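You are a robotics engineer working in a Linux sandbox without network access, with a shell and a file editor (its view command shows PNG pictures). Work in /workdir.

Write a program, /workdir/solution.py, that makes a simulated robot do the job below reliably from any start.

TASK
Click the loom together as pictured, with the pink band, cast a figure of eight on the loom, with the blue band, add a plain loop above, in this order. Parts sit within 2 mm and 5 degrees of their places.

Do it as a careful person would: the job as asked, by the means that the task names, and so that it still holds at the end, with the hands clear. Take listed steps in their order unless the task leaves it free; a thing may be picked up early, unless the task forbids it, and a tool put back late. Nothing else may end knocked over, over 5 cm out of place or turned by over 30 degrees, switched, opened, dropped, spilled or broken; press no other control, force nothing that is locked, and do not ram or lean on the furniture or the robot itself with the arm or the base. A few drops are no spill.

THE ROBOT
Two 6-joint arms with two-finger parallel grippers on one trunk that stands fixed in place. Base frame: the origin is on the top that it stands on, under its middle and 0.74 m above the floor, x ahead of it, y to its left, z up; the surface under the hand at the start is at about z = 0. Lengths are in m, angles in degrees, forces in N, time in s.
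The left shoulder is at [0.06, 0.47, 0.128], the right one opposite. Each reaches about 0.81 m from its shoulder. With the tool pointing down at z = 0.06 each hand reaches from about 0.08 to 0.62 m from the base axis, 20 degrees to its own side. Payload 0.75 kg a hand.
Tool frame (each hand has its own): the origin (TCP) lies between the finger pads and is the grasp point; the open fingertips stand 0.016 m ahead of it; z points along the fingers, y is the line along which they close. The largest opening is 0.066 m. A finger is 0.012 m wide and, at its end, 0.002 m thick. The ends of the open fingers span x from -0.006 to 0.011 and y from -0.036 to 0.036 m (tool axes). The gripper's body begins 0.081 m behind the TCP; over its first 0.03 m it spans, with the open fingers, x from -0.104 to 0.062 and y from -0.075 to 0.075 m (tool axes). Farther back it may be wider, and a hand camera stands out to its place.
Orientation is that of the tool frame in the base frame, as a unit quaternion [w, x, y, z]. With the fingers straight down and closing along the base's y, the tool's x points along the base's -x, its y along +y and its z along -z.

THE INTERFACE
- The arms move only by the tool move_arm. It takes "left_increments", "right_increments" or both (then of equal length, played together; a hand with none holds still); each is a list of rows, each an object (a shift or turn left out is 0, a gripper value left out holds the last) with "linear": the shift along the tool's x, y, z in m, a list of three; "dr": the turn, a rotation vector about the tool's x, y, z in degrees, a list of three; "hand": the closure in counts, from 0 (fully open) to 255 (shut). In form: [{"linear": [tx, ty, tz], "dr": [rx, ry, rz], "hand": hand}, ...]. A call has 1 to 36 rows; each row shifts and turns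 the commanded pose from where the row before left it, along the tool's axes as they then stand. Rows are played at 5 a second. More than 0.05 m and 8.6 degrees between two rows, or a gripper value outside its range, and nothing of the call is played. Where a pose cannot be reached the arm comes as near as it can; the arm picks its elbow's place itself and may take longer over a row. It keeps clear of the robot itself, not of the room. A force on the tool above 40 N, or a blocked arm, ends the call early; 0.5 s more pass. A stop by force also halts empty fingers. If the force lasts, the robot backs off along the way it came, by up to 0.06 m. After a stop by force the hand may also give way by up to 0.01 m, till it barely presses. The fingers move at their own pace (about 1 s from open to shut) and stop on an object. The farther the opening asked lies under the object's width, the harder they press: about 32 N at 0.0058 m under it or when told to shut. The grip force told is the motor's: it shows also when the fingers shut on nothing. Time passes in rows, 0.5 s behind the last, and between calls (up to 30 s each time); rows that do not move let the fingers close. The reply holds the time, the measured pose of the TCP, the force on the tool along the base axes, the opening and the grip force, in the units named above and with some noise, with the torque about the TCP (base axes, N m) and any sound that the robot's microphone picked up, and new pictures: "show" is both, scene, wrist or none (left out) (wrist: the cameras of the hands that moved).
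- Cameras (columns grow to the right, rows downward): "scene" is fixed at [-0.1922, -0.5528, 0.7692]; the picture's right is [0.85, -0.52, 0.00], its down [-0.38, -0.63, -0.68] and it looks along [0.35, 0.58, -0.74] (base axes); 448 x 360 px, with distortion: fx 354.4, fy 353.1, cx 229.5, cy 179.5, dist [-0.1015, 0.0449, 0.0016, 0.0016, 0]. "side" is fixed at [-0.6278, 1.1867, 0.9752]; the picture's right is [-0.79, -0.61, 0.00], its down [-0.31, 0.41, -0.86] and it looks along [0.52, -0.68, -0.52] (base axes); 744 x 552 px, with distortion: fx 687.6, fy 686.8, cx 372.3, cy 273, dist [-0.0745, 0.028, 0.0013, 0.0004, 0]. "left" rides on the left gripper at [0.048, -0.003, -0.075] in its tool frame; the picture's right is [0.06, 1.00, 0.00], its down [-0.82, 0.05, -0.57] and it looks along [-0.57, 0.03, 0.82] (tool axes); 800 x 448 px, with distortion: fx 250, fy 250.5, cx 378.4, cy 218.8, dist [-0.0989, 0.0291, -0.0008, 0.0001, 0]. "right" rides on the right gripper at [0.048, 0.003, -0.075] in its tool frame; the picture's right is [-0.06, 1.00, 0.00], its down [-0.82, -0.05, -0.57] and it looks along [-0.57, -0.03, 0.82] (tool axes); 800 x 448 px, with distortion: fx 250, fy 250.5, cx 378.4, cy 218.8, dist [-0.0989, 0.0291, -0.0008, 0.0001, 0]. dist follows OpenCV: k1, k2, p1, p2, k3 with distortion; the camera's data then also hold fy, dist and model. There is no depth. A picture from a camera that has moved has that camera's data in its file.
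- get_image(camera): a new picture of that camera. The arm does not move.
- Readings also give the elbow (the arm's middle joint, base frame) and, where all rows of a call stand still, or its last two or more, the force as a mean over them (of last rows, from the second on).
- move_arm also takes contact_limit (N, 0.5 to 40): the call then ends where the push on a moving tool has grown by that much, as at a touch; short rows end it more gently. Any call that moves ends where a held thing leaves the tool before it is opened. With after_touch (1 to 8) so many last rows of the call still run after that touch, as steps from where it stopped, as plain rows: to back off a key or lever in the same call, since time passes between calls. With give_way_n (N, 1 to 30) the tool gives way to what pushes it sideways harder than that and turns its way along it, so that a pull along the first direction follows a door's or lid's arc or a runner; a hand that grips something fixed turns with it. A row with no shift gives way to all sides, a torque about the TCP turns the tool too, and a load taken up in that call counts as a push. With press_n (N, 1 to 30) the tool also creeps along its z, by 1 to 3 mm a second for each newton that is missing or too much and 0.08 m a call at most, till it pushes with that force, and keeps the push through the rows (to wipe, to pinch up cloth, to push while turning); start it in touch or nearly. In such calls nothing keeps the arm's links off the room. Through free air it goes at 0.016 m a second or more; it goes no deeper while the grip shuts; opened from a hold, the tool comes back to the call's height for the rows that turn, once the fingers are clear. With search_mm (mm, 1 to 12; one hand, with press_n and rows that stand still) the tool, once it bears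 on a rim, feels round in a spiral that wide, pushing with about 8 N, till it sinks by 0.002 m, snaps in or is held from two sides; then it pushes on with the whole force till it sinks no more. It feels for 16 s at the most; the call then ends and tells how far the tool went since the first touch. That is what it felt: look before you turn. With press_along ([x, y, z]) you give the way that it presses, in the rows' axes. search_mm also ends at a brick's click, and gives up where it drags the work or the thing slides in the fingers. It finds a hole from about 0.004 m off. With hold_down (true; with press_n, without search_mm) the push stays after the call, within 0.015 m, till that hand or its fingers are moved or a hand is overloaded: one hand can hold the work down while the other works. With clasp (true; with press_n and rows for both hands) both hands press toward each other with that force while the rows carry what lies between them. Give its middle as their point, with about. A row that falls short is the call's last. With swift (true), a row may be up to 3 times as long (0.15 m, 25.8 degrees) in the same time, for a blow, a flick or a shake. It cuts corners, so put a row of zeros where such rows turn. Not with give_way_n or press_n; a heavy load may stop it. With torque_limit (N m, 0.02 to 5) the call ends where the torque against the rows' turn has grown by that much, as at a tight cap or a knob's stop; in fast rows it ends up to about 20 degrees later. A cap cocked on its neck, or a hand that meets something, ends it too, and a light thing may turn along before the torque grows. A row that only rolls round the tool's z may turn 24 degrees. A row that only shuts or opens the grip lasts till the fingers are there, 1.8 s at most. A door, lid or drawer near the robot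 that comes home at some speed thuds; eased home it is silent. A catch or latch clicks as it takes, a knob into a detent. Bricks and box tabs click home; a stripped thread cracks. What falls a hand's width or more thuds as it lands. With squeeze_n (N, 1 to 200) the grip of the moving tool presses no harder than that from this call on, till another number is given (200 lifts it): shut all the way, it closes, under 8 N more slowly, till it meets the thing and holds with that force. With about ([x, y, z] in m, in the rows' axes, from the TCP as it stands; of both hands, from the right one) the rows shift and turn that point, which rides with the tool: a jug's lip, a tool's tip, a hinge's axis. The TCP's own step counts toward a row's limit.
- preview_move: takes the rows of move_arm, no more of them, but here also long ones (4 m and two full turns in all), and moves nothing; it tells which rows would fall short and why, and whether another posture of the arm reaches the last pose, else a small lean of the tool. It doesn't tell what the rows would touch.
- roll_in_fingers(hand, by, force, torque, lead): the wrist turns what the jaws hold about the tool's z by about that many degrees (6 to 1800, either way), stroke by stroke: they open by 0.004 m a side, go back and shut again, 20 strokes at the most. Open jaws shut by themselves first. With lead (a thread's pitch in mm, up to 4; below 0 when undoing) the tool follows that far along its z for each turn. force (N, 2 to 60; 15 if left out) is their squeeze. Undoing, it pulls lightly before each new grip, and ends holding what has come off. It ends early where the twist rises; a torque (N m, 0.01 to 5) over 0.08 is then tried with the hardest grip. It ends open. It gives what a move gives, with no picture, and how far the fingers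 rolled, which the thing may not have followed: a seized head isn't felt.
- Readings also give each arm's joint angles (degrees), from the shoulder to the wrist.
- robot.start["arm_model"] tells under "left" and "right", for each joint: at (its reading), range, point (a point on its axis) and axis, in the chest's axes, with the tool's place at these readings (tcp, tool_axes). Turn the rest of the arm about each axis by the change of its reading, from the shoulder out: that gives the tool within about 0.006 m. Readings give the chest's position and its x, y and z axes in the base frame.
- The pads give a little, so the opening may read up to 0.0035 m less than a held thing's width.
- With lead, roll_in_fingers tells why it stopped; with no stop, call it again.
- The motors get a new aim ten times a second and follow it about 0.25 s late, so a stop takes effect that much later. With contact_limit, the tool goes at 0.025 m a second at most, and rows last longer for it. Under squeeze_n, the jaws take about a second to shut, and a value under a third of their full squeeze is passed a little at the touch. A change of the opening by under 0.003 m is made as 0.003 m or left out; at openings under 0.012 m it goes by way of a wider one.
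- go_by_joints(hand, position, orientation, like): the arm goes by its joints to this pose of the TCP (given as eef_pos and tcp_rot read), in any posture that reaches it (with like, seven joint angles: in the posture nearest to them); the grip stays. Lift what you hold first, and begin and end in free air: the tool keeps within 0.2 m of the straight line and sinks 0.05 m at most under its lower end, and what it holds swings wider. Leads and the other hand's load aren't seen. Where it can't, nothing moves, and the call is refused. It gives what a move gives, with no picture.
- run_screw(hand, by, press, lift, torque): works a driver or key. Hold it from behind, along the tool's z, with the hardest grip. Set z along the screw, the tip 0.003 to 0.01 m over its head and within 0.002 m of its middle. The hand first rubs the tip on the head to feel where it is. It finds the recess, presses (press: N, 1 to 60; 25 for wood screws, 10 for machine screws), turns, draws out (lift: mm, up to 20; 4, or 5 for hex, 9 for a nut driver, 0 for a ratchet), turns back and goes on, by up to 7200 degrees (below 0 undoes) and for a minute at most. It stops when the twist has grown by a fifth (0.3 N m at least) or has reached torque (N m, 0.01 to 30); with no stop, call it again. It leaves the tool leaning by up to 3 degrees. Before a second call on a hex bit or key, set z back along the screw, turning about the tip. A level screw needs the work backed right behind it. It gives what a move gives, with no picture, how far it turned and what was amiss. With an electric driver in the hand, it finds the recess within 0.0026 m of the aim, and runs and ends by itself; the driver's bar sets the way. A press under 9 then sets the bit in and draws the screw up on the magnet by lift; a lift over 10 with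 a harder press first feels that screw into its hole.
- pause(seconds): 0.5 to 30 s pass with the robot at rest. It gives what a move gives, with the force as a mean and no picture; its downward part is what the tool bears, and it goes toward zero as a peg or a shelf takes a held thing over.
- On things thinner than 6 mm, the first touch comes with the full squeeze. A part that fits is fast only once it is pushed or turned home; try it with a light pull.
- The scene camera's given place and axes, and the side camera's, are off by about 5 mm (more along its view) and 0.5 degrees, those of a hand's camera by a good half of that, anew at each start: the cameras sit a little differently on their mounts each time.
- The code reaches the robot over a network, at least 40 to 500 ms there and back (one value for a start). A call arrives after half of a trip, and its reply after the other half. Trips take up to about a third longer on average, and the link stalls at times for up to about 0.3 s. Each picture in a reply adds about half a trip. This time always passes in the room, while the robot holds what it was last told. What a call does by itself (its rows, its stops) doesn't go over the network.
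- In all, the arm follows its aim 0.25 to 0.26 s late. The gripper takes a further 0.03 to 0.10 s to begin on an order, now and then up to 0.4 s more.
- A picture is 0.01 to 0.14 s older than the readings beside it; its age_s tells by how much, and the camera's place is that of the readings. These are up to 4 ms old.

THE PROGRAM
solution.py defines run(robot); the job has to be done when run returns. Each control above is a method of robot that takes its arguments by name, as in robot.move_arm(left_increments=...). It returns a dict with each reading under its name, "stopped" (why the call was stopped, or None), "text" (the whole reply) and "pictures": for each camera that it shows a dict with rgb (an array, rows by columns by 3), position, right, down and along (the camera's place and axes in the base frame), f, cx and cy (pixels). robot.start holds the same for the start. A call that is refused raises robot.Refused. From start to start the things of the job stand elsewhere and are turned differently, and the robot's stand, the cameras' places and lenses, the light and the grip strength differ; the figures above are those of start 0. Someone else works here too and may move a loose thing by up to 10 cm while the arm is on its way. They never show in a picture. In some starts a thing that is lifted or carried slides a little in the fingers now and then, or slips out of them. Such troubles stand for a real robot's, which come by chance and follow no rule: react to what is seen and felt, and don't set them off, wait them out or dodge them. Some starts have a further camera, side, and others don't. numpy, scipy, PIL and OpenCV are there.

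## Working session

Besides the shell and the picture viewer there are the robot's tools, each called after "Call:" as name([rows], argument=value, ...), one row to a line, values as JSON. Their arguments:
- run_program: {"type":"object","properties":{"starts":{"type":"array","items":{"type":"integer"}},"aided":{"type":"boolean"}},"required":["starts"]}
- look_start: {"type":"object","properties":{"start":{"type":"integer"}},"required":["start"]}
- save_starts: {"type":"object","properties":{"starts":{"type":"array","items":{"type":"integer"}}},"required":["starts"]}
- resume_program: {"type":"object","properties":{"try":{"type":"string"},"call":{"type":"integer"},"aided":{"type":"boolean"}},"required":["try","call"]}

Start 0 reads:
t: 0.0
left_eef_pos: [0.2894, 0.2051, 0.2907]
left_tcp_rot: [-0.003, 0.0, 1.0, 0.003]
left_wrist_force: [0.3, -0.5, -0.5]
left_wrist_torque: [0.01, 0.01, -0.02]
left_width: 0.0659
left_finger_force: 0.1
left_joint angles: [49.1, -0.1, 0.0, 78.1, 0.0, 102.6, 49.0]
left_elbow: [0.0978, 0.425, 0.4278]
right_eef_pos: [0.3446, -0.0796, 0.2117]
right_tcp_rot: [-0.004, -0.001, 1.0, -0.006]
right_wrist_force: [0.6, 0.1, -0.6]
right_wrist_torque: [0.02, -0.02, 0.01]
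right_width: 0.0659
right_finger_force: 0.0
right_joint angles: [53.9, 27.1, 0.0, 54.6, 0.0, 99.2, 53.7]
right_elbow: [0.1718, -0.3171, 0.3681]
chest position: [-0.0, -0.0001, 0.1281]
chest axes: [[1.0, 0.0004, 0.0], [-0.0004, 1.0, 0.0], [0.0, 0.0, 1.0]]
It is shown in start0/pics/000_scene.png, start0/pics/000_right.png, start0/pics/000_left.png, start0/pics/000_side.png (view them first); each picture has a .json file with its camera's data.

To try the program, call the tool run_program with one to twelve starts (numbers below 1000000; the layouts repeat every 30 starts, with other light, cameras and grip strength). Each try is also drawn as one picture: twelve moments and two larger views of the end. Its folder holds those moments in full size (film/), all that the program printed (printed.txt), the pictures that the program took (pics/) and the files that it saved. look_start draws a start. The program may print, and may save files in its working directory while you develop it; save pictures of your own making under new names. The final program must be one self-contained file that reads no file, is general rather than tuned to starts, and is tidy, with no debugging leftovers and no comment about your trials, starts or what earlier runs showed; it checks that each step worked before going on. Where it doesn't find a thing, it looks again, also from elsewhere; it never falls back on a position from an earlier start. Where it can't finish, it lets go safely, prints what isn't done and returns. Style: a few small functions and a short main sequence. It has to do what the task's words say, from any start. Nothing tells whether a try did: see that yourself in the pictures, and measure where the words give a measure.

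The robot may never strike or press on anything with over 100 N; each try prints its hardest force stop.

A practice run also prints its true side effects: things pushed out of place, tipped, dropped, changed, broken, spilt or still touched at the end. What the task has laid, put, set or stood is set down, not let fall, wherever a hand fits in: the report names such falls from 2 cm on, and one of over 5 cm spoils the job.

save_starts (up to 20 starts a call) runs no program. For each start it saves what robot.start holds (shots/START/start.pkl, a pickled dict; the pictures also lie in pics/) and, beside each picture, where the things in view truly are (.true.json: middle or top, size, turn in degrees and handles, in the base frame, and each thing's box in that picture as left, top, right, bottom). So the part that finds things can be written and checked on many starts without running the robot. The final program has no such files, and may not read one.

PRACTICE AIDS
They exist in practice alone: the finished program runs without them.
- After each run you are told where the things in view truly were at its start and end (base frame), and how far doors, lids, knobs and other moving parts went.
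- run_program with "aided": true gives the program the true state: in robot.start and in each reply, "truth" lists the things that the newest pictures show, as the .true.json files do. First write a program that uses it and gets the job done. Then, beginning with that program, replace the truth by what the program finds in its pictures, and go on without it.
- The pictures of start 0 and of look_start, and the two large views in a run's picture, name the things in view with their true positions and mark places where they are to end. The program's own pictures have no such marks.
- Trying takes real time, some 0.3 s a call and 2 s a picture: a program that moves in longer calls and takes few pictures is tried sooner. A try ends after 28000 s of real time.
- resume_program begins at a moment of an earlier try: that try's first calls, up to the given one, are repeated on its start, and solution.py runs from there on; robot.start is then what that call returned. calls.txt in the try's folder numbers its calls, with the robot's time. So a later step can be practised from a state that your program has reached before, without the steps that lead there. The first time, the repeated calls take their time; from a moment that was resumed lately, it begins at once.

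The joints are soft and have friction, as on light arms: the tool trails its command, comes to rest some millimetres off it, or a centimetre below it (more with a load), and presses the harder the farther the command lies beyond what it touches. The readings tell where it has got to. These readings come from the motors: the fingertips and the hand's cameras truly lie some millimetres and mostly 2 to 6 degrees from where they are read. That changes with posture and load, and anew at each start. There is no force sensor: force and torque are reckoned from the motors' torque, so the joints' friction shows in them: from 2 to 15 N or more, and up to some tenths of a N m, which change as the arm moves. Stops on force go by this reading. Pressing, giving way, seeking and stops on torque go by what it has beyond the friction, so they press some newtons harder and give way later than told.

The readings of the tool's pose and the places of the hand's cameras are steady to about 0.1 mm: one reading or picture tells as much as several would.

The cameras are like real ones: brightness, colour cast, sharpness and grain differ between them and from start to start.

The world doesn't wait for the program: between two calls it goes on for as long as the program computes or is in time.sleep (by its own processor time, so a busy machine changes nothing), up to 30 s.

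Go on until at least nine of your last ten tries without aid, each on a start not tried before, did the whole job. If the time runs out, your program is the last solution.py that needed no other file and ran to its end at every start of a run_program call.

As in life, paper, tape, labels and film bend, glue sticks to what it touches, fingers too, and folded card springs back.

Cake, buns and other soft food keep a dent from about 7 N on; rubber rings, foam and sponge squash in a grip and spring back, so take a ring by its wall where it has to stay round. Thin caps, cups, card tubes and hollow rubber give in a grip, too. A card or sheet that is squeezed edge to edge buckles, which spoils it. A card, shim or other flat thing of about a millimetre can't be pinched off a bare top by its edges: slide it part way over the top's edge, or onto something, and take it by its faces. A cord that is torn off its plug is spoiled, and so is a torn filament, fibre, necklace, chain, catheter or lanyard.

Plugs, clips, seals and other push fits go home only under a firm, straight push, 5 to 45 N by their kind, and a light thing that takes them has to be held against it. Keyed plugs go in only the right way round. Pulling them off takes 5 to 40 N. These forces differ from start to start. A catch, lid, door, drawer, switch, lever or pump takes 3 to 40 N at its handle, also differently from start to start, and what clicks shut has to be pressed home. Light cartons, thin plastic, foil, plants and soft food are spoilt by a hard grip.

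```bash
cd /workdir; ls -laR . | head -50; cat start0/pics/*.json; nproc; free -g
```

```text
.:
total 16
drwxr-xr-x  4 agent agent 4096 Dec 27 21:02 .
drwxr-xr-x 22 root  root  4096 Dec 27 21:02 ..
drwxr-xr-x  2 agent agent 4096 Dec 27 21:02 pics
drwxr-xr-x  3 agent agent 4096 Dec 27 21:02 start0

./pics:
total 8
drwxr-xr-x 2 agent agent 4096 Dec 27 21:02 .
drwxr-xr-x 4 agent agent 4096 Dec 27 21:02 ..

./start0:
total 12
drwxr-xr-x 3 agent agent 4096 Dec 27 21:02 .
drwxr-xr-x 4 agent agent 4096 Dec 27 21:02 ..
drwxr-xr-x 2 agent agent 4096 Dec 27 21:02 pics

./start0/pics:
total 1636
drwxr-xr-x 2 agent agent   4096 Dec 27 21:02 .
drwxr-xr-x 3 agent agent   4096 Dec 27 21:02 ..
-rw-r--r-- 1 agent agent    276 Jan  1  1970 000_left.json
-rw-r--r-- 1 agent agent 390909 Jan  1  1970 000_left.png
-rw-r--r-- 1 agent agent    279 Jan  1  1970 000_right.json
-rw-r--r-- 1 agent agent 444207 Jan  1  1970 000_right.png
-rw-r--r-- 1 agent agent    278 Jan  1  1970 000_scene.json
-rw-r--r-- 1 agent agent 261773 Jan  1  1970 000_scene.png
-rw-r--r-- 1 agent agent    276 Jan  1  1970 000_side.json
-rw-r--r-- 1 agent agent 546238 Jan  1  1970 000_side.png
{"position": [0.2425, 0.2021, 0.3657], "right": [-0.0582, 0.9983, 0.008], "down": [0.8206, 0.0433, 0.5699], "along": [0.5685, 0.0397, -0.8216], "f": 250.0, "cx": 378.4, "cy": 218.8, "fy": 250.5, "dist": [-0.0989, 0.0291, -0.0008, 0.0001, 0], "model": "radial", "age_s": 0.044}{"position": [0.2977, -0.0759, 0.2871], "right": [0.0577, 0.9983, -0.0137], "down": [0.8225, -0.0396, 0.5674], "along": [0.5659, -0.044, -0.8234], "f": 250.0, "cx": 378.4, "cy": 218.8, "fy": 250.5, "dist": [-0.0989, 0.0291, -0.0008, 0.0001, 0], "model": "radial", "age_s": 0.035}{"position": [-0.1922, -0.5528, 0.7692], "right": [0.8538, -0.5206, 0.0], "down": [-0.3827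, -0.6277, -0.6779], "along": [0.3529, 0.5788, -0.7351], "f": 354.4, "cx": 229.5, "cy": 179.5, "fy": 353.1, "dist": [-0.1015, 0.0449, 0.0016, 0.0016, 0], "model": "radial", "age_s": 0.106}{"position": [-0.6278, 1.1867, 0.9752], "right": [-0.7944, -0.6074, 0.0], "down": [-0.3147, 0.4115, -0.8554], "along": [0.5196, -0.6795, -0.518], "f": 687.6, "cx": 372.3, "cy": 273.0, "fy": 686.8, "dist": [-0.0745, 0.028, 0.0013, 0.0004, 0], "model": "radial", "age_s": 0.059}2
               total        used        free      shared  buff/cache   available
Mem:               3           0           3           0           0           3
Swap:              0           0           0
```

View /workdir/start0/pics/000_scene.png

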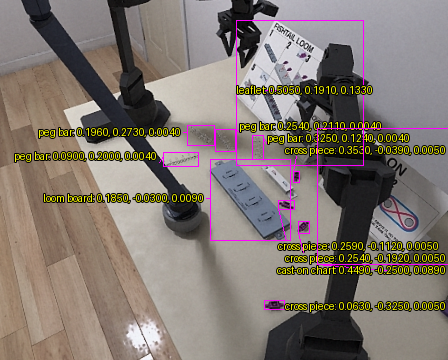

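View /workdir/start0/pics/000_right.png

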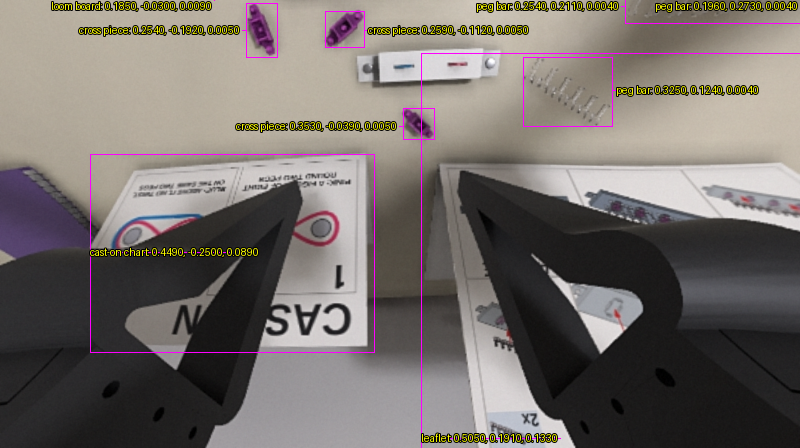

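View /workdir/start0/pics/000_left.png

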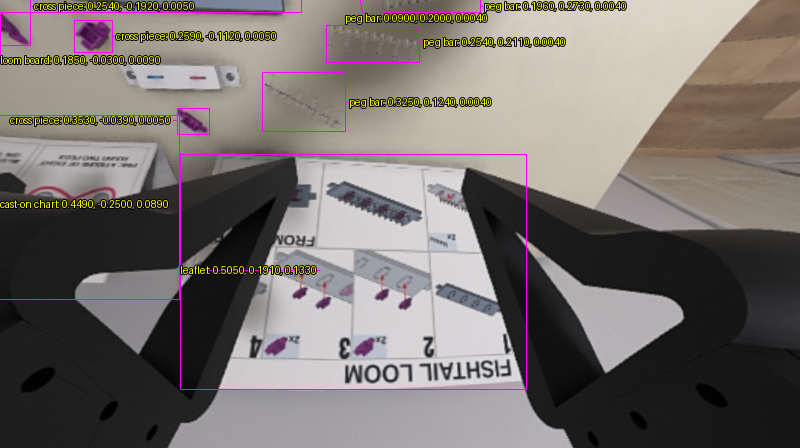

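View /workdir/start0/pics/000_side.png

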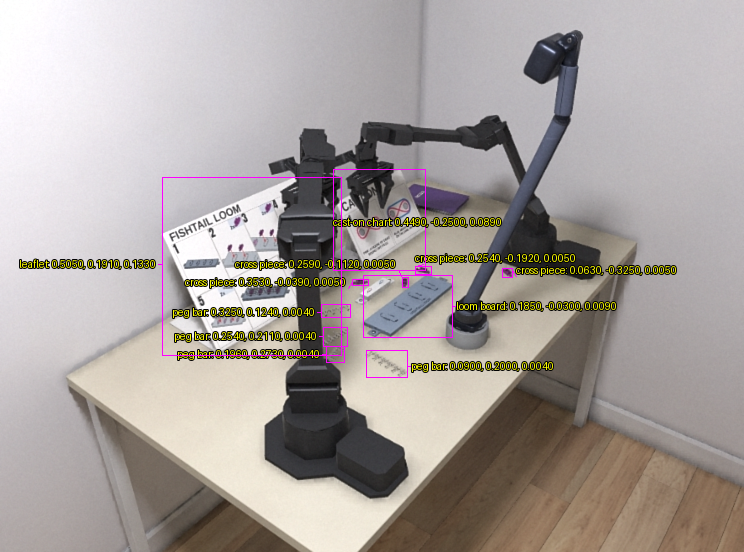

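Call:
save_starts(starts=[0,1,2,3,4,5,6,7,8,9,10,11,12,13,14,15,16,17,18,19])

```text
shots/0: start.pkl, pics/000_scene.true.json, pics/000_right.true.json, pics/000_left.true.json, pics/000_side.true.json
shots/1: start.pkl, pics/000_scene.true.json, pics/000_right.true.json, pics/000_left.true.json, pics/000_side.true.json
shots/2: start.pkl, pics/000_scene.true.json, pics/000_right.true.json, pics/000_left.true.json, pics/000_side.true.json
shots/3: start.pkl, pics/000_scene.true.json, pics/000_right.true.json, pics/000_left.true.json, pics/000_side.true.json
shots/4: start.pkl, pics/000_scene.true.json, pics/000_right.true.json, pics/000_left.true.json, pics/000_side.true.json
shots/5: start.pkl, pics/000_scene.true.json, pics/000_right.true.json, pics/000_left.true.json, pics/000_side.true.json
shots/6: start.pkl, pics/000_scene.true.json, pics/000_right.true.json, pics/000_left.true.json, pics/000_side.true.json
shots/7: start.pkl, pics/000_scene.true.json, pics/000_right.true.json, pics/000_left.true.json, pics/000_side.true.json
shots/8: start.pkl, pics/000_scene.true.json, pics/000_right.true.json, pics/000_left.true.json, pics/000_side.true.json
shots/9: start.pkl, pics/000_scene.true.json, pics/000_right.true.json, pics/000_left.true.json, pics/000_side.true.json
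shots/10: start.pkl, pics/000_scene.true.json, pics/000_right.true.json, pics/000_left.true.json, pics/000_side.true.json
shots/11: start.pkl, pics/000_scene.true.json, pics/000_right.true.json, pics/000_left.true.json, pics/000_side.true.json
shots/12: start.pkl, pics/000_scene.true.json, pics/000_right.true.json, pics/000_left.true.json, pics/000_side.true.json
shots/13: start.pkl, pics/000_scene.true.json, pics/000_right.true.json, pics/000_left.true.json, pics/000_side.true.json
shots/14: start.pkl, pics/000_scene.true.json, pics/000_right.true.json, pics/000_left.true.json, pics/000_side.true.json
shots/15: start.pkl, pics/000_scene.true.json, pics/000_right.true.json, pics/000_left.true.json, pics/000_side.true.json
shots/16: start.pkl, pics/000_scene.true.json, pics/000_right.true.json, pics/000_left.true.json, pics/000_side.true.json
shots/17: start.pkl, pics/000_scene.true.json, pics/000_right.true.json, pics/000_left.true.json, pics/000_side.true.json
shots/18: start.pkl, pics/000_scene.true.json, pics/000_right.true.json, pics/000_left.true.json, pics/000_side.true.json
shots/19: start.pkl, pics/000_scene.true.json, pics/000_right.true.json, pics/000_left.true.json, pics/000_side.true.json
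```

Call:
look_start(start=1)

```text
t: 0.0
left_eef_pos: [0.3963, 0.4694, 0.274]
left_tcp_rot: [-0.006, 0.001, 1.0, 0.001]
left_wrist_force: [-0.1, -0.2, 0.8]
left_wrist_torque: [-0.02, 0.02, -0.01]
left_width: 0.066
left_finger_force: 0.0
left_joint angles: [0.2, -3.4, 0.0, 85.2, -0.1, 98.9, 0.1]
left_elbow: [0.1019, 0.4703, 0.431]
right_eef_pos: [0.4144, -0.4336, 0.2789]
right_tcp_rot: [-0.004, -0.001, 1.0, -0.001]
right_wrist_force: [-0.1, 1.0, 0.6]
right_wrist_torque: [0.03, -0.03, -0.01]
right_width: 0.066
right_finger_force: 0.1
right_joint angles: [5.9, 0.6, 0.0, 79.6, -0.1, 100.4, 5.7]
right_elbow: [0.122, -0.4641, 0.4272]
chest position: [-0.0001, 0.0001, 0.1279]
chest axes: [[1.0, 0.0, 0.0], [0.0, 1.0, 0.0], [0.0, 0.0, 1.0]]
pictures: runs/002_start1/pics/000_scene.png, runs/002_start1/pics/000_right.png, runs/002_start1/pics/000_left.png, runs/002_start1/pics/000_side.png
```

```bash
cd /workdir; ls shots/0 shots/0/pics; cat shots/0/pics/000_scene.true.json; python3 -c "
import pickle
d=pickle.load(open('shots/0/start.pkl','rb'))
for k,v in d.items():
    if k=='pictures':
        for c,p in v.items(): print(c,{a:(b if a!='rgb' else b.shape) for a,b in p.items()})
    else: print(k,v)
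"; python3 -V; pip list 2>/dev/null
```

```text
shots/0:
pics
start.pkl

shots/0/pics:
000_left.json
000_left.png
000_left.true.json
000_right.json
000_right.png
000_right.true.json
000_scene.json
000_scene.png
000_scene.true.json
000_side.json
000_side.png
000_side.true.json
{"time_s": 0.0, "things": [{"name": "cross piece", "centre": [0.259, -0.112, 0.005], "size": [0.014, 0.043, 0.009], "yaw": -147.0, "tilt": 0, "foot_top_z": [0.0, 0.009], "box": [278, 200, 294, 209]}, {"name": "cross piece", "centre": [0.063, -0.325, 0.005], "size": [0.014, 0.043, 0.009], "yaw": 63.0, "tilt": 0, "foot_top_z": [0.0, 0.009], "box": [264, 300, 284, 309]}, {"name": "cross piece", "centre": [0.353, -0.039, 0.005], "size": [0.014, 0.043, 0.009], "yaw": -43.0, "tilt": 0, "foot_top_z": [0.0, 0.009], "box": [293, 171, 299, 182]}, {"name": "cross piece", "centre": [0.254, -0.192, 0.005], "size": [0.014, 0.043, 0.009], "yaw": 102.0, "tilt": 0, "foot_top_z": [0.0, 0.009], "box": [298, 221, 309, 233]}, {"name": "peg bar", "centre": [0.09, 0.2, 0.004], "size": [0.109, 0.009, 0.023], "yaw": 172.0, "tilt": 92, "foot_top_z": [-0.001, 0.009], "box": [163, 152, 198, 166]}, {"name": "peg bar", "centre": [0.325, 0.124, 0.004], "size": [0.109, 0.009, 0.023], "yaw": -117.0, "tilt": 92, "foot_top_z": [-0.001, 0.009], "box": [252, 135, 263, 159]}, {"name": "peg bar", "centre": [0.196, 0.273, 0.004], "size": [0.109, 0.009, 0.023], "yaw": -77.0, "tilt": 92, "foot_top_z": [-0.001, 0.009], "box": [187, 125, 214, 145]}, {"name": "peg bar", "centre": [0.254, 0.211, 0.004], "size": [0.109, 0.009, 0.023], "yaw": 84.0, "tilt": 92, "foot_top_z": [-0.001, 0.009], "box": [215, 129, 235, 151]}, {"name": "loom board", "centre": [0.185, -0.03, 0.009], "size": [0.324, 0.084, 0.017], "yaw": -90.0, "tilt": 0, "foot_top_z": [0.0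, 0.017], "box": [210, 159, 290, 240]}, {"name": "cast-on chart", "centre": [0.449, -0.25, 0.089], "size": [0.3, 0.133, 0.179], "yaw": -90.0, "tilt": 0, "foot_top_z": [0.0, 0.179], "box": [317, 128, 455, 264]}, {"name": "leaflet", "centre": [0.505, 0.191, 0.133], "size": [0.42, 0.193, 0.265], "yaw": -93.0, "tilt": 0, "foot_top_z": [0.0, 0.265], "box": [236, 20, 363, 165]}]}stopped None
text t: 0.0
left_eef_pos: [0.2894, 0.2051, 0.2907]
left_tcp_rot: [-0.003, 0.0, 1.0, 0.003]
left_wrist_force: [0.3, -0.5, -0.5]
left_wrist_torque: [0.01, 0.01, -0.02]
left_width: 0.0659
left_finger_force: 0.1
left_joint angles: [49.1, -0.1, 0.0, 78.1, 0.0, 102.6, 49.0]
left_elbow: [0.0978, 0.425, 0.4278]
right_eef_pos: [0.3446, -0.0796, 0.2117]
right_tcp_rot: [-0.004, -0.001, 1.0, -0.006]
right_wrist_force: [0.6, 0.1, -0.6]
right_wrist_torque: [0.02, -0.02, 0.01]
right_width: 0.0659
right_finger_force: 0.0
right_joint angles: [53.9, 27.1, 0.0, 54.6, 0.0, 99.2, 53.7]
right_elbow: [0.1718, -0.3171, 0.3681]
chest position: [-0.0, -0.0001, 0.1281]
chest axes: [[1.0, 0.0004, 0.0], [-0.0004, 1.0, 0.0], [0.0, 0.0, 1.0]]
t 0.0
left_eef_pos [0.2894, 0.2051, 0.2907]
left_tcp_rot [-0.003, 0.0, 1.0, 0.003]
left_wrist_force [0.3, -0.5, -0.5]
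left_wrist_torque [0.01, 0.01, -0.02]
left_width 0.0659
left_finger_force 0.1
left_joint angles [49.1, -0.1, 0.0, 78.1, 0.0, 102.6, 49.0]
left_elbow [0.0978, 0.425, 0.4278]
right_eef_pos [0.3446, -0.0796, 0.2117]
right_tcp_rot [-0.004, -0.001, 1.0, -0.006]
right_wrist_force [0.6, 0.1, -0.6]
right_wrist_torque [0.02, -0.02, 0.01]
right_width 0.0659
right_finger_force 0.0
right_joint angles [53.9, 27.1, 0.0, 54.6, 0.0, 99.2, 53.7]
right_elbow [0.1718, -0.3171, 0.3681]
chest position [-0.0, -0.0001, 0.1281]
chest axes [[1.0, 0.0004, 0.0], [-0.0004, 1.0, 0.0], [0.0, 0.0, 1.0]]
scene {'position': array([-0.1922, -0.5528,  0.7692]), 'right': array([ 0.8538, -0.5206,  0.    ]), 'down': array([-0.3827, -0.6277, -0.6779]), 'along': array([ 0.3529,  0.5788, -0.7351]), 'f': 354.4, 'cx': 229.5, 'cy': 179.5, 'fy': 353.1, 'dist': array([-0.1015,  0.0449,  0.0016,  0.0016,  0.    ]), 'model': 'radial', 'age_s': 0.106, 'rgb': (360, 448, 3)}
right {'position': array([ 0.2977, -0.0759,  0.2871]), 'right': array([ 0.0577,  0.9983, -0.0137]), 'down': array([ 0.8225, -0.0396,  0.5674]), 'along': array([ 0.5659, -0.044 , -0.8234]), 'f': 250.0, 'cx': 378.4, 'cy': 218.8, 'fy': 250.5, 'dist': array([-0.0989,  0.0291, -0.0008,  0.0001,  0.    ]), 'model': 'radial', 'age_s': 0.035, 'rgb': (448, 800, 3)}
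left {'position': array([0.2425, 0.2021, 0.3657]), 'right': array([-0.0582,  0.9983,  0.008 ]), 'down': array([0.8206, 0.0433, 0.5699]), 'along': array([ 0.5685,  0.0397, -0.8216]), 'f': 250.0, 'cx': 378.4, 'cy': 218.8, 'fy': 250.5, 'dist': array([-0.0989,  0.0291, -0.0008,  0.0001,  0.    ]), 'model': 'radial', 'age_s': 0.044, 'rgb': (448, 800, 3)}
side {'position': array([-0.6278,  1.1867,  0.9752]), 'right': array([-0.7944, -0.6074,  0.    ]), 'down': array([-0.3147,  0.4115, -0.8554]), 'along': array([ 0.5196, -0.6795, -0.518 ]), 'f': 687.6, 'cx': 372.3, 'cy': 273.0, 'fy': 686.8, 'dist': array([-0.0745,  0.028 ,  0.0013,  0.0004,  0.    ]), 'model': 'radial', 'age_s': 0.059, 'rgb': (552, 744, 3)}
arm_model {'left': {'at': [49.14, -0.09, 0.0, 78.05, 0.01, 102.62, 49.03], 'range': [[-175.0, 175.0], [-104.0, 70.0], [0.0, 0.0], [2.0, 178.0], [-175.0, 175.0], [-105.0, 126.0], [-175.0, 175.0]], 'point': [[0.06, 0.47, -0.048], [0.06, 0.47, 0.0], [0.06, 0.47, 0.0], [0.0987, 0.4253, 0.3001], [0.2266, 0.2774, 0.3418], [0.2906, 0.2034, 0.3627], [0.2899, 0.2042, 0.2579]], 'axis': [[0.0, 0.0, -1.0], [0.7563, 0.6543, 0.0], [0.0, 0.0, 0.0], [0.7563, 0.6543, 0.0], [-0.6399, 0.7397, -0.2085], [0.7563, 0.6542, -0.0002], [0.0069, -0.0077, 0.9999]], 'slides': [False, False, False, False, False, False, False], 'tcp': [0.2893, 0.2049, 0.1629], 'tool_axes': [[-1.0, 0.001, 0.0061], [0.0011, 1.0, 0.0076], [-0.0061, 0.0077, -1.0]]}, 'right': {'at': [53.88, 27.08, 0.0, 54.62, 0.04, 99.25, 53.71], 'range': [[-175.0, 175.0], [-104.0, 70.0], [0.0, 0.0], [2.0, 178.0], [-175.0, 175.0], [-105.0, 126.0], [-175.0, 175.0]], 'point': [[0.06, -0.47, -0.048], [0.06, -0.47, 0.0], [0.06, -0.47, 0.0], [0.1718, -0.3169, 0.2401], [0.2884, -0.157, 0.2689], [0.3467, -0.0771, 0.2834], [0.3457, -0.0784, 0.1786]],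 'axis': [[0.0, 0.0, 1.0], [-0.8078, 0.5895, 0.0], [0.0, 0.0, 0.0], [-0.8078, 0.5895, 0.0], [0.5833, 0.7993, 0.1444], [-0.8078, 0.5894, 0.0007], [-0.0102, -0.0129, -0.9999]], 'slides': [False, False, False, False, False, False, False], 'tcp': [0.3448, -0.0797, 0.0837], 'tool_axes': [[-1.0, -0.0021, 0.0095], [-0.0023, 0.9999, -0.0129], [-0.0095, -0.0129, -0.9999]]}}
Python 3.13.15
```

View /workdir/runs/002_start1/pics/000_scene.png

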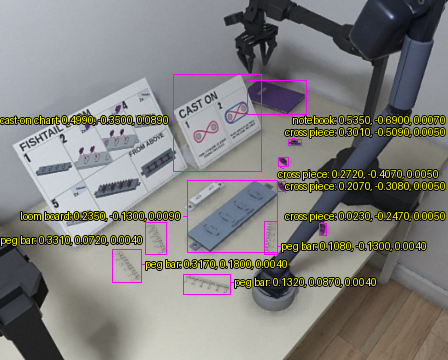

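View /workdir/runs/002_start1/pics/000_side.png

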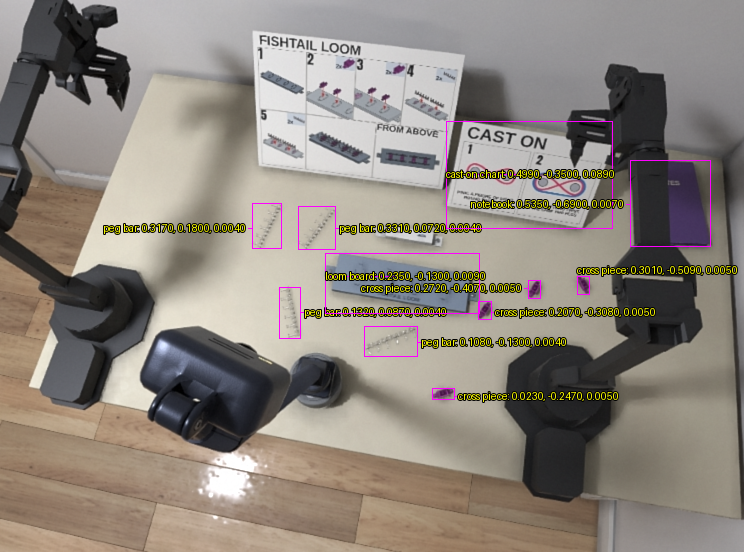

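Call:
save_starts(starts=[20,21,22,23,24,25,26,27,28,29])

```text
shots/20: start.pkl, pics/000_scene.true.json, pics/000_right.true.json, pics/000_left.true.json, pics/000_side.true.json
shots/21: start.pkl, pics/000_scene.true.json, pics/000_right.true.json, pics/000_left.true.json, pics/000_side.true.json
shots/22: start.pkl, pics/000_scene.true.json, pics/000_right.true.json, pics/000_left.true.json, pics/000_side.true.json
shots/23: start.pkl, pics/000_scene.true.json, pics/000_right.true.json, pics/000_left.true.json, pics/000_side.true.json
shots/24: start.pkl, pics/000_scene.true.json, pics/000_right.true.json, pics/000_left.true.json, pics/000_side.true.json
shots/25: start.pkl, pics/000_scene.true.json, pics/000_right.true.json, pics/000_left.true.json, pics/000_side.true.json
shots/26: start.pkl, pics/000_scene.true.json, pics/000_right.true.json, pics/000_left.true.json, pics/000_side.true.json
shots/27: start.pkl, pics/000_scene.true.json, pics/000_right.true.json, pics/000_left.true.json, pics/000_side.true.json
shots/28: start.pkl, pics/000_scene.true.json, pics/000_right.true.json, pics/000_left.true.json, pics/000_side.true.json
shots/29: start.pkl, pics/000_scene.true.json, pics/000_right.true.json, pics/000_left.true.json, pics/000_side.true.json
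```

```bash
cd /workdir; mkdir -p tools v; cat > tools/survey.py <<'E'
import pickle,json,glob,numpy as np,cv2
for s in range(30):
    try: d=pickle.load(open(f'shots/{s}/start.pkl','rb'))
    except: continue
    T={}
    for f in glob.glob(f'shots/{s}/pics/*.true.json'):
        for t in json.load(open(f))['things']:
            T[(t['name'],tuple(t['centre']))]=t
    print('==',s,list(d['pictures'].keys()),d['left_eef_pos'],d['right_eef_pos'],d['pictures']['scene']['position'],d['pictures']['scene']['f'],d['pictures']['scene']['rgb'].shape,d['pictures']['left']['rgb'].shape,d['pictures']['left']['f'], d['arm_model']['left']['point'][0], d['chest position'])
    for k in sorted(T): t=T[k]; print('   ',t['name'],t['centre'],t['size'],t['yaw'],t['tilt'])
E
python3 tools/survey.py | head -150
```

```text
== 0 ['scene', 'right', 'left', 'side'] [0.2894, 0.2051, 0.2907] [0.3446, -0.0796, 0.2117] [-0.1922 -0.5528  0.7692] 354.4 (360, 448, 3) (448, 800, 3) 250.0 [0.06, 0.47, -0.048] [-0.0, -0.0001, 0.1281]
    cast-on chart [0.449, -0.25, 0.089] [0.3, 0.133, 0.179] -90.0 0
    cross piece [0.063, -0.325, 0.005] [0.014, 0.043, 0.009] 63.0 0
    cross piece [0.254, -0.192, 0.005] [0.014, 0.043, 0.009] 102.0 0
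    cross piece [0.259, -0.112, 0.005] [0.014, 0.043, 0.009] -147.0 0
    cross piece [0.353, -0.039, 0.005] [0.014, 0.043, 0.009] -43.0 0
    leaflet [0.505, 0.191, 0.133] [0.42, 0.193, 0.265] -93.0 0
    loom board [0.185, -0.03, 0.009] [0.324, 0.084, 0.017] -90.0 0
    peg bar [0.09, 0.2, 0.004] [0.109, 0.009, 0.023] 172.0 92
    peg bar [0.196, 0.273, 0.004] [0.109, 0.009, 0.023] -77.0 92
    peg bar [0.254, 0.211, 0.004] [0.109, 0.009, 0.023] 84.0 92
    peg bar [0.325, 0.124, 0.004] [0.109, 0.009, 0.023] -117.0 92
== 1 ['scene', 'right', 'left', 'side'] [0.3963, 0.4694, 0.274] [0.4144, -0.4336, 0.2789] [-0.3179  0.5088  0.8781] 440.6 (360, 448, 3) (448, 800, 3) 250.0 [0.06, 0.47, -0.048] [-0.0001, 0.0001, 0.1279]
    cast-on chart [0.499, -0.35, 0.089] [0.3, 0.133, 0.179] -90.0 0
    cross piece [0.023, -0.247, 0.005] [0.014, 0.043, 0.009] 26.0 0
    cross piece [0.207, -0.308, 0.005] [0.014, 0.043, 0.009] 66.0 0
    cross piece [0.272, -0.407, 0.005] [0.014, 0.043, 0.009] -111.0 0
    cross piece [0.301, -0.509, 0.005] [0.014, 0.043, 0.009] -59.0 0
    loom board [0.235, -0.13, 0.009] [0.324, 0.084, 0.017] -90.0 0
    notebook [0.535, -0.69, 0.007] [0.155, 0.21, 0.013] -82.0 0
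    peg bar [0.108, -0.13, 0.004] [0.109, 0.009, 0.023] -57.0 92
    peg bar [0.132, 0.087, 0.004] [0.109, 0.009, 0.023] -156.0 92
    peg bar [0.317, 0.18, 0.004] [0.109, 0.009, 0.023] 170.0 92
    peg bar [0.331, 0.072, 0.004] [0.109, 0.009, 0.023] 157.0 92
== 2 ['scene', 'right', 'left', 'side'] [0.3124, 0.1677, 0.2514] [0.334, -0.1174, 0.2127] [-0.2434 -0.4153  0.8945] 326.4 (360, 448, 3) (448, 800, 3) 250.0 [0.06, 0.47, -0.048] [0.0001, -0.0001, 0.1281]
    cast-on chart [0.499, -0.2, 0.089] [0.3, 0.133, 0.179] -90.0 0
    cross piece [0.079, -0.181, 0.005] [0.014, 0.043, 0.009] 95.0 0
    cross piece [0.1, -0.345, 0.005] [0.014, 0.043, 0.009] 169.0 0
    cross piece [0.136, 0.032, 0.005] [0.014, 0.043, 0.009] -2.0 0
    cross piece [0.282, -0.235, 0.005] [0.014, 0.043, 0.009] -80.0 0
    leaflet [0.555, 0.193, 0.133] [0.42, 0.193, 0.265] -92.0 0
    loom board [0.235, 0.02, 0.009] [0.324, 0.084, 0.017] -90.0 0
    peg bar [0.157, 0.352, 0.004] [0.109, 0.009, 0.023] -2.0 92
    peg bar [0.218, 0.236, 0.004] [0.109, 0.009, 0.023] -6.0 92
    peg bar [0.287, 0.38, 0.004] [0.109, 0.009, 0.023] -67.0 92
    peg bar [0.377, 0.269, 0.004] [0.109, 0.009, 0.023] -149.0 92
== 3 ['scene', 'right', 'left', 'side'] [0.2897, 0.0174, 0.2114] [0.3822, -0.3455, 0.2732] [-0.5141  0.6524  0.9379] 440.6 (360, 448, 3) (448, 800, 3) 250.0 [0.06, 0.47, -0.048] [0.0, 0.0, 0.128]
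    cast-on chart [0.549, -0.35, 0.089] [0.3, 0.133, 0.179] -90.0 0
    cross piece [0.063, -0.197, 0.005] [0.014, 0.043, 0.009] -14.0 0
    cross piece [0.365, -0.222, 0.005] [0.014, 0.043, 0.009] -135.0 0
    cross piece [0.403, -0.315, 0.005] [0.014, 0.043, 0.009] 155.0 0
    cross piece [0.441, -0.213, 0.005] [0.014, 0.043, 0.009] -27.0 0
    leaflet [0.61, 0.037, 0.133] [0.42, 0.193, 0.265] -89.0 0
    loom board [0.285, -0.13, 0.009] [0.324, 0.084, 0.017] -90.0 0
    peg bar [0.124, -0.074, 0.004] [0.109, 0.009, 0.023] 177.0 92
    peg bar [0.17, 0.121, 0.004] [0.109, 0.009, 0.023] -58.0 92
    peg bar [0.35, 0.182, 0.004] [0.109, 0.009, 0.023] 92.0 92
    peg bar [0.353, 0.03, 0.004] [0.109, 0.009, 0.023] 128.0 92
== 4 ['scene', 'right', 'left', 'side'] [0.2754, 0.2235, 0.3153] [0.3479, -0.0663, 0.2117] [-0.2776 -0.5338  0.7083] 395.8 (360, 448, 3) (448, 800, 3) 250.0 [0.06, 0.47, -0.048] [-0.0, -0.0, 0.128]
    cast-on chart [0.499, -0.2, 0.089] [0.3, 0.133, 0.179] -90.0 0
    cross piece [0.109, -0.275, 0.005] [0.014, 0.043, 0.009] -168.0 0
    cross piece [0.325, -0.079, 0.005] [0.014, 0.043, 0.009] -87.0 0
    cross piece [0.358, -0.15, 0.005] [0.014, 0.043, 0.009] 139.0 0
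    cross piece [0.387, 0.051, 0.005] [0.014, 0.043, 0.009] -165.0 0
    leaflet [0.542, 0.216, 0.133] [0.42, 0.193, 0.265] -89.0 0
    loom board [0.235, 0.02, 0.009] [0.324, 0.084, 0.017] -90.0 0
    peg bar [0.111, 0.2, 0.004] [0.109, 0.009, 0.023] -3.0 92
    peg bar [0.235, 0.34, 0.004] [0.109, 0.009, 0.023] -115.0 92
    peg bar [0.236, 0.221, 0.004] [0.109, 0.009, 0.023] -24.0 92
    peg bar [0.381, 0.211, 0.004] [0.109, 0.009, 0.023] 111.0 92
== 5 ['scene', 'right', 'left', 'side'] [0.2955, 0.196, 0.2705] [0.348, -0.0654, 0.2121] [0.5606 0.6654 0.7713] 349.6 (360, 448, 3) (448, 800, 3) 250.0 [0.06, 0.47, -0.048] [0.0002, -0.0, 0.1279]
    cast-on chart [0.549, -0.2, 0.089] [0.3, 0.133, 0.179] -90.0 0
    cross piece [0.336, -0.202, 0.005] [0.014, 0.043, 0.009] -152.0 0
    cross piece [0.384, -0.126, 0.005] [0.014, 0.043, 0.009] 164.0 0
    cross piece [0.388, 0.143, 0.005] [0.014, 0.043, 0.009] -76.0 0
    cross piece [0.431, -0.176, 0.005] [0.014, 0.043, 0.009] -40.0 0
    leaflet [0.598, 0.263, 0.133] [0.42, 0.193, 0.265] -93.0 0
    loom board [0.285, 0.02, 0.009] [0.324, 0.084, 0.017] -90.0 0
    peg bar [0.087, 0.13, 0.004] [0.109, 0.009, 0.023] -131.0 92
    peg bar [0.232, 0.246, 0.004] [0.109, 0.009, 0.023] 150.0 92
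    peg bar [0.256, 0.353, 0.004] [0.109, 0.009, 0.023] 11.0 92
    peg bar [0.386, 0.21, 0.004] [0.109, 0.009, 0.023] -13.0 92
== 6 ['scene', 'right', 'left', 'side'] [0.3559, 0.22, 0.2136] [0.3512, -0.0451, 0.2113] [-0.2562 -0.4345  0.9192] 355.8 (360, 448, 3) (448, 800, 3) 250.0 [0.06, 0.47, -0.048] [-0.0001, -0.0, 0.1279]Traceback (most recent call last):
  File "/workdir/tools/survey.py", line 10, in <module>
    for k in sorted(T): t=T[k]; print('   ',t['name'],t['centre'],t['size'],t['yaw'],t['tilt'])
                                                                  ~^^^^^^^^
KeyError: 'size'
```

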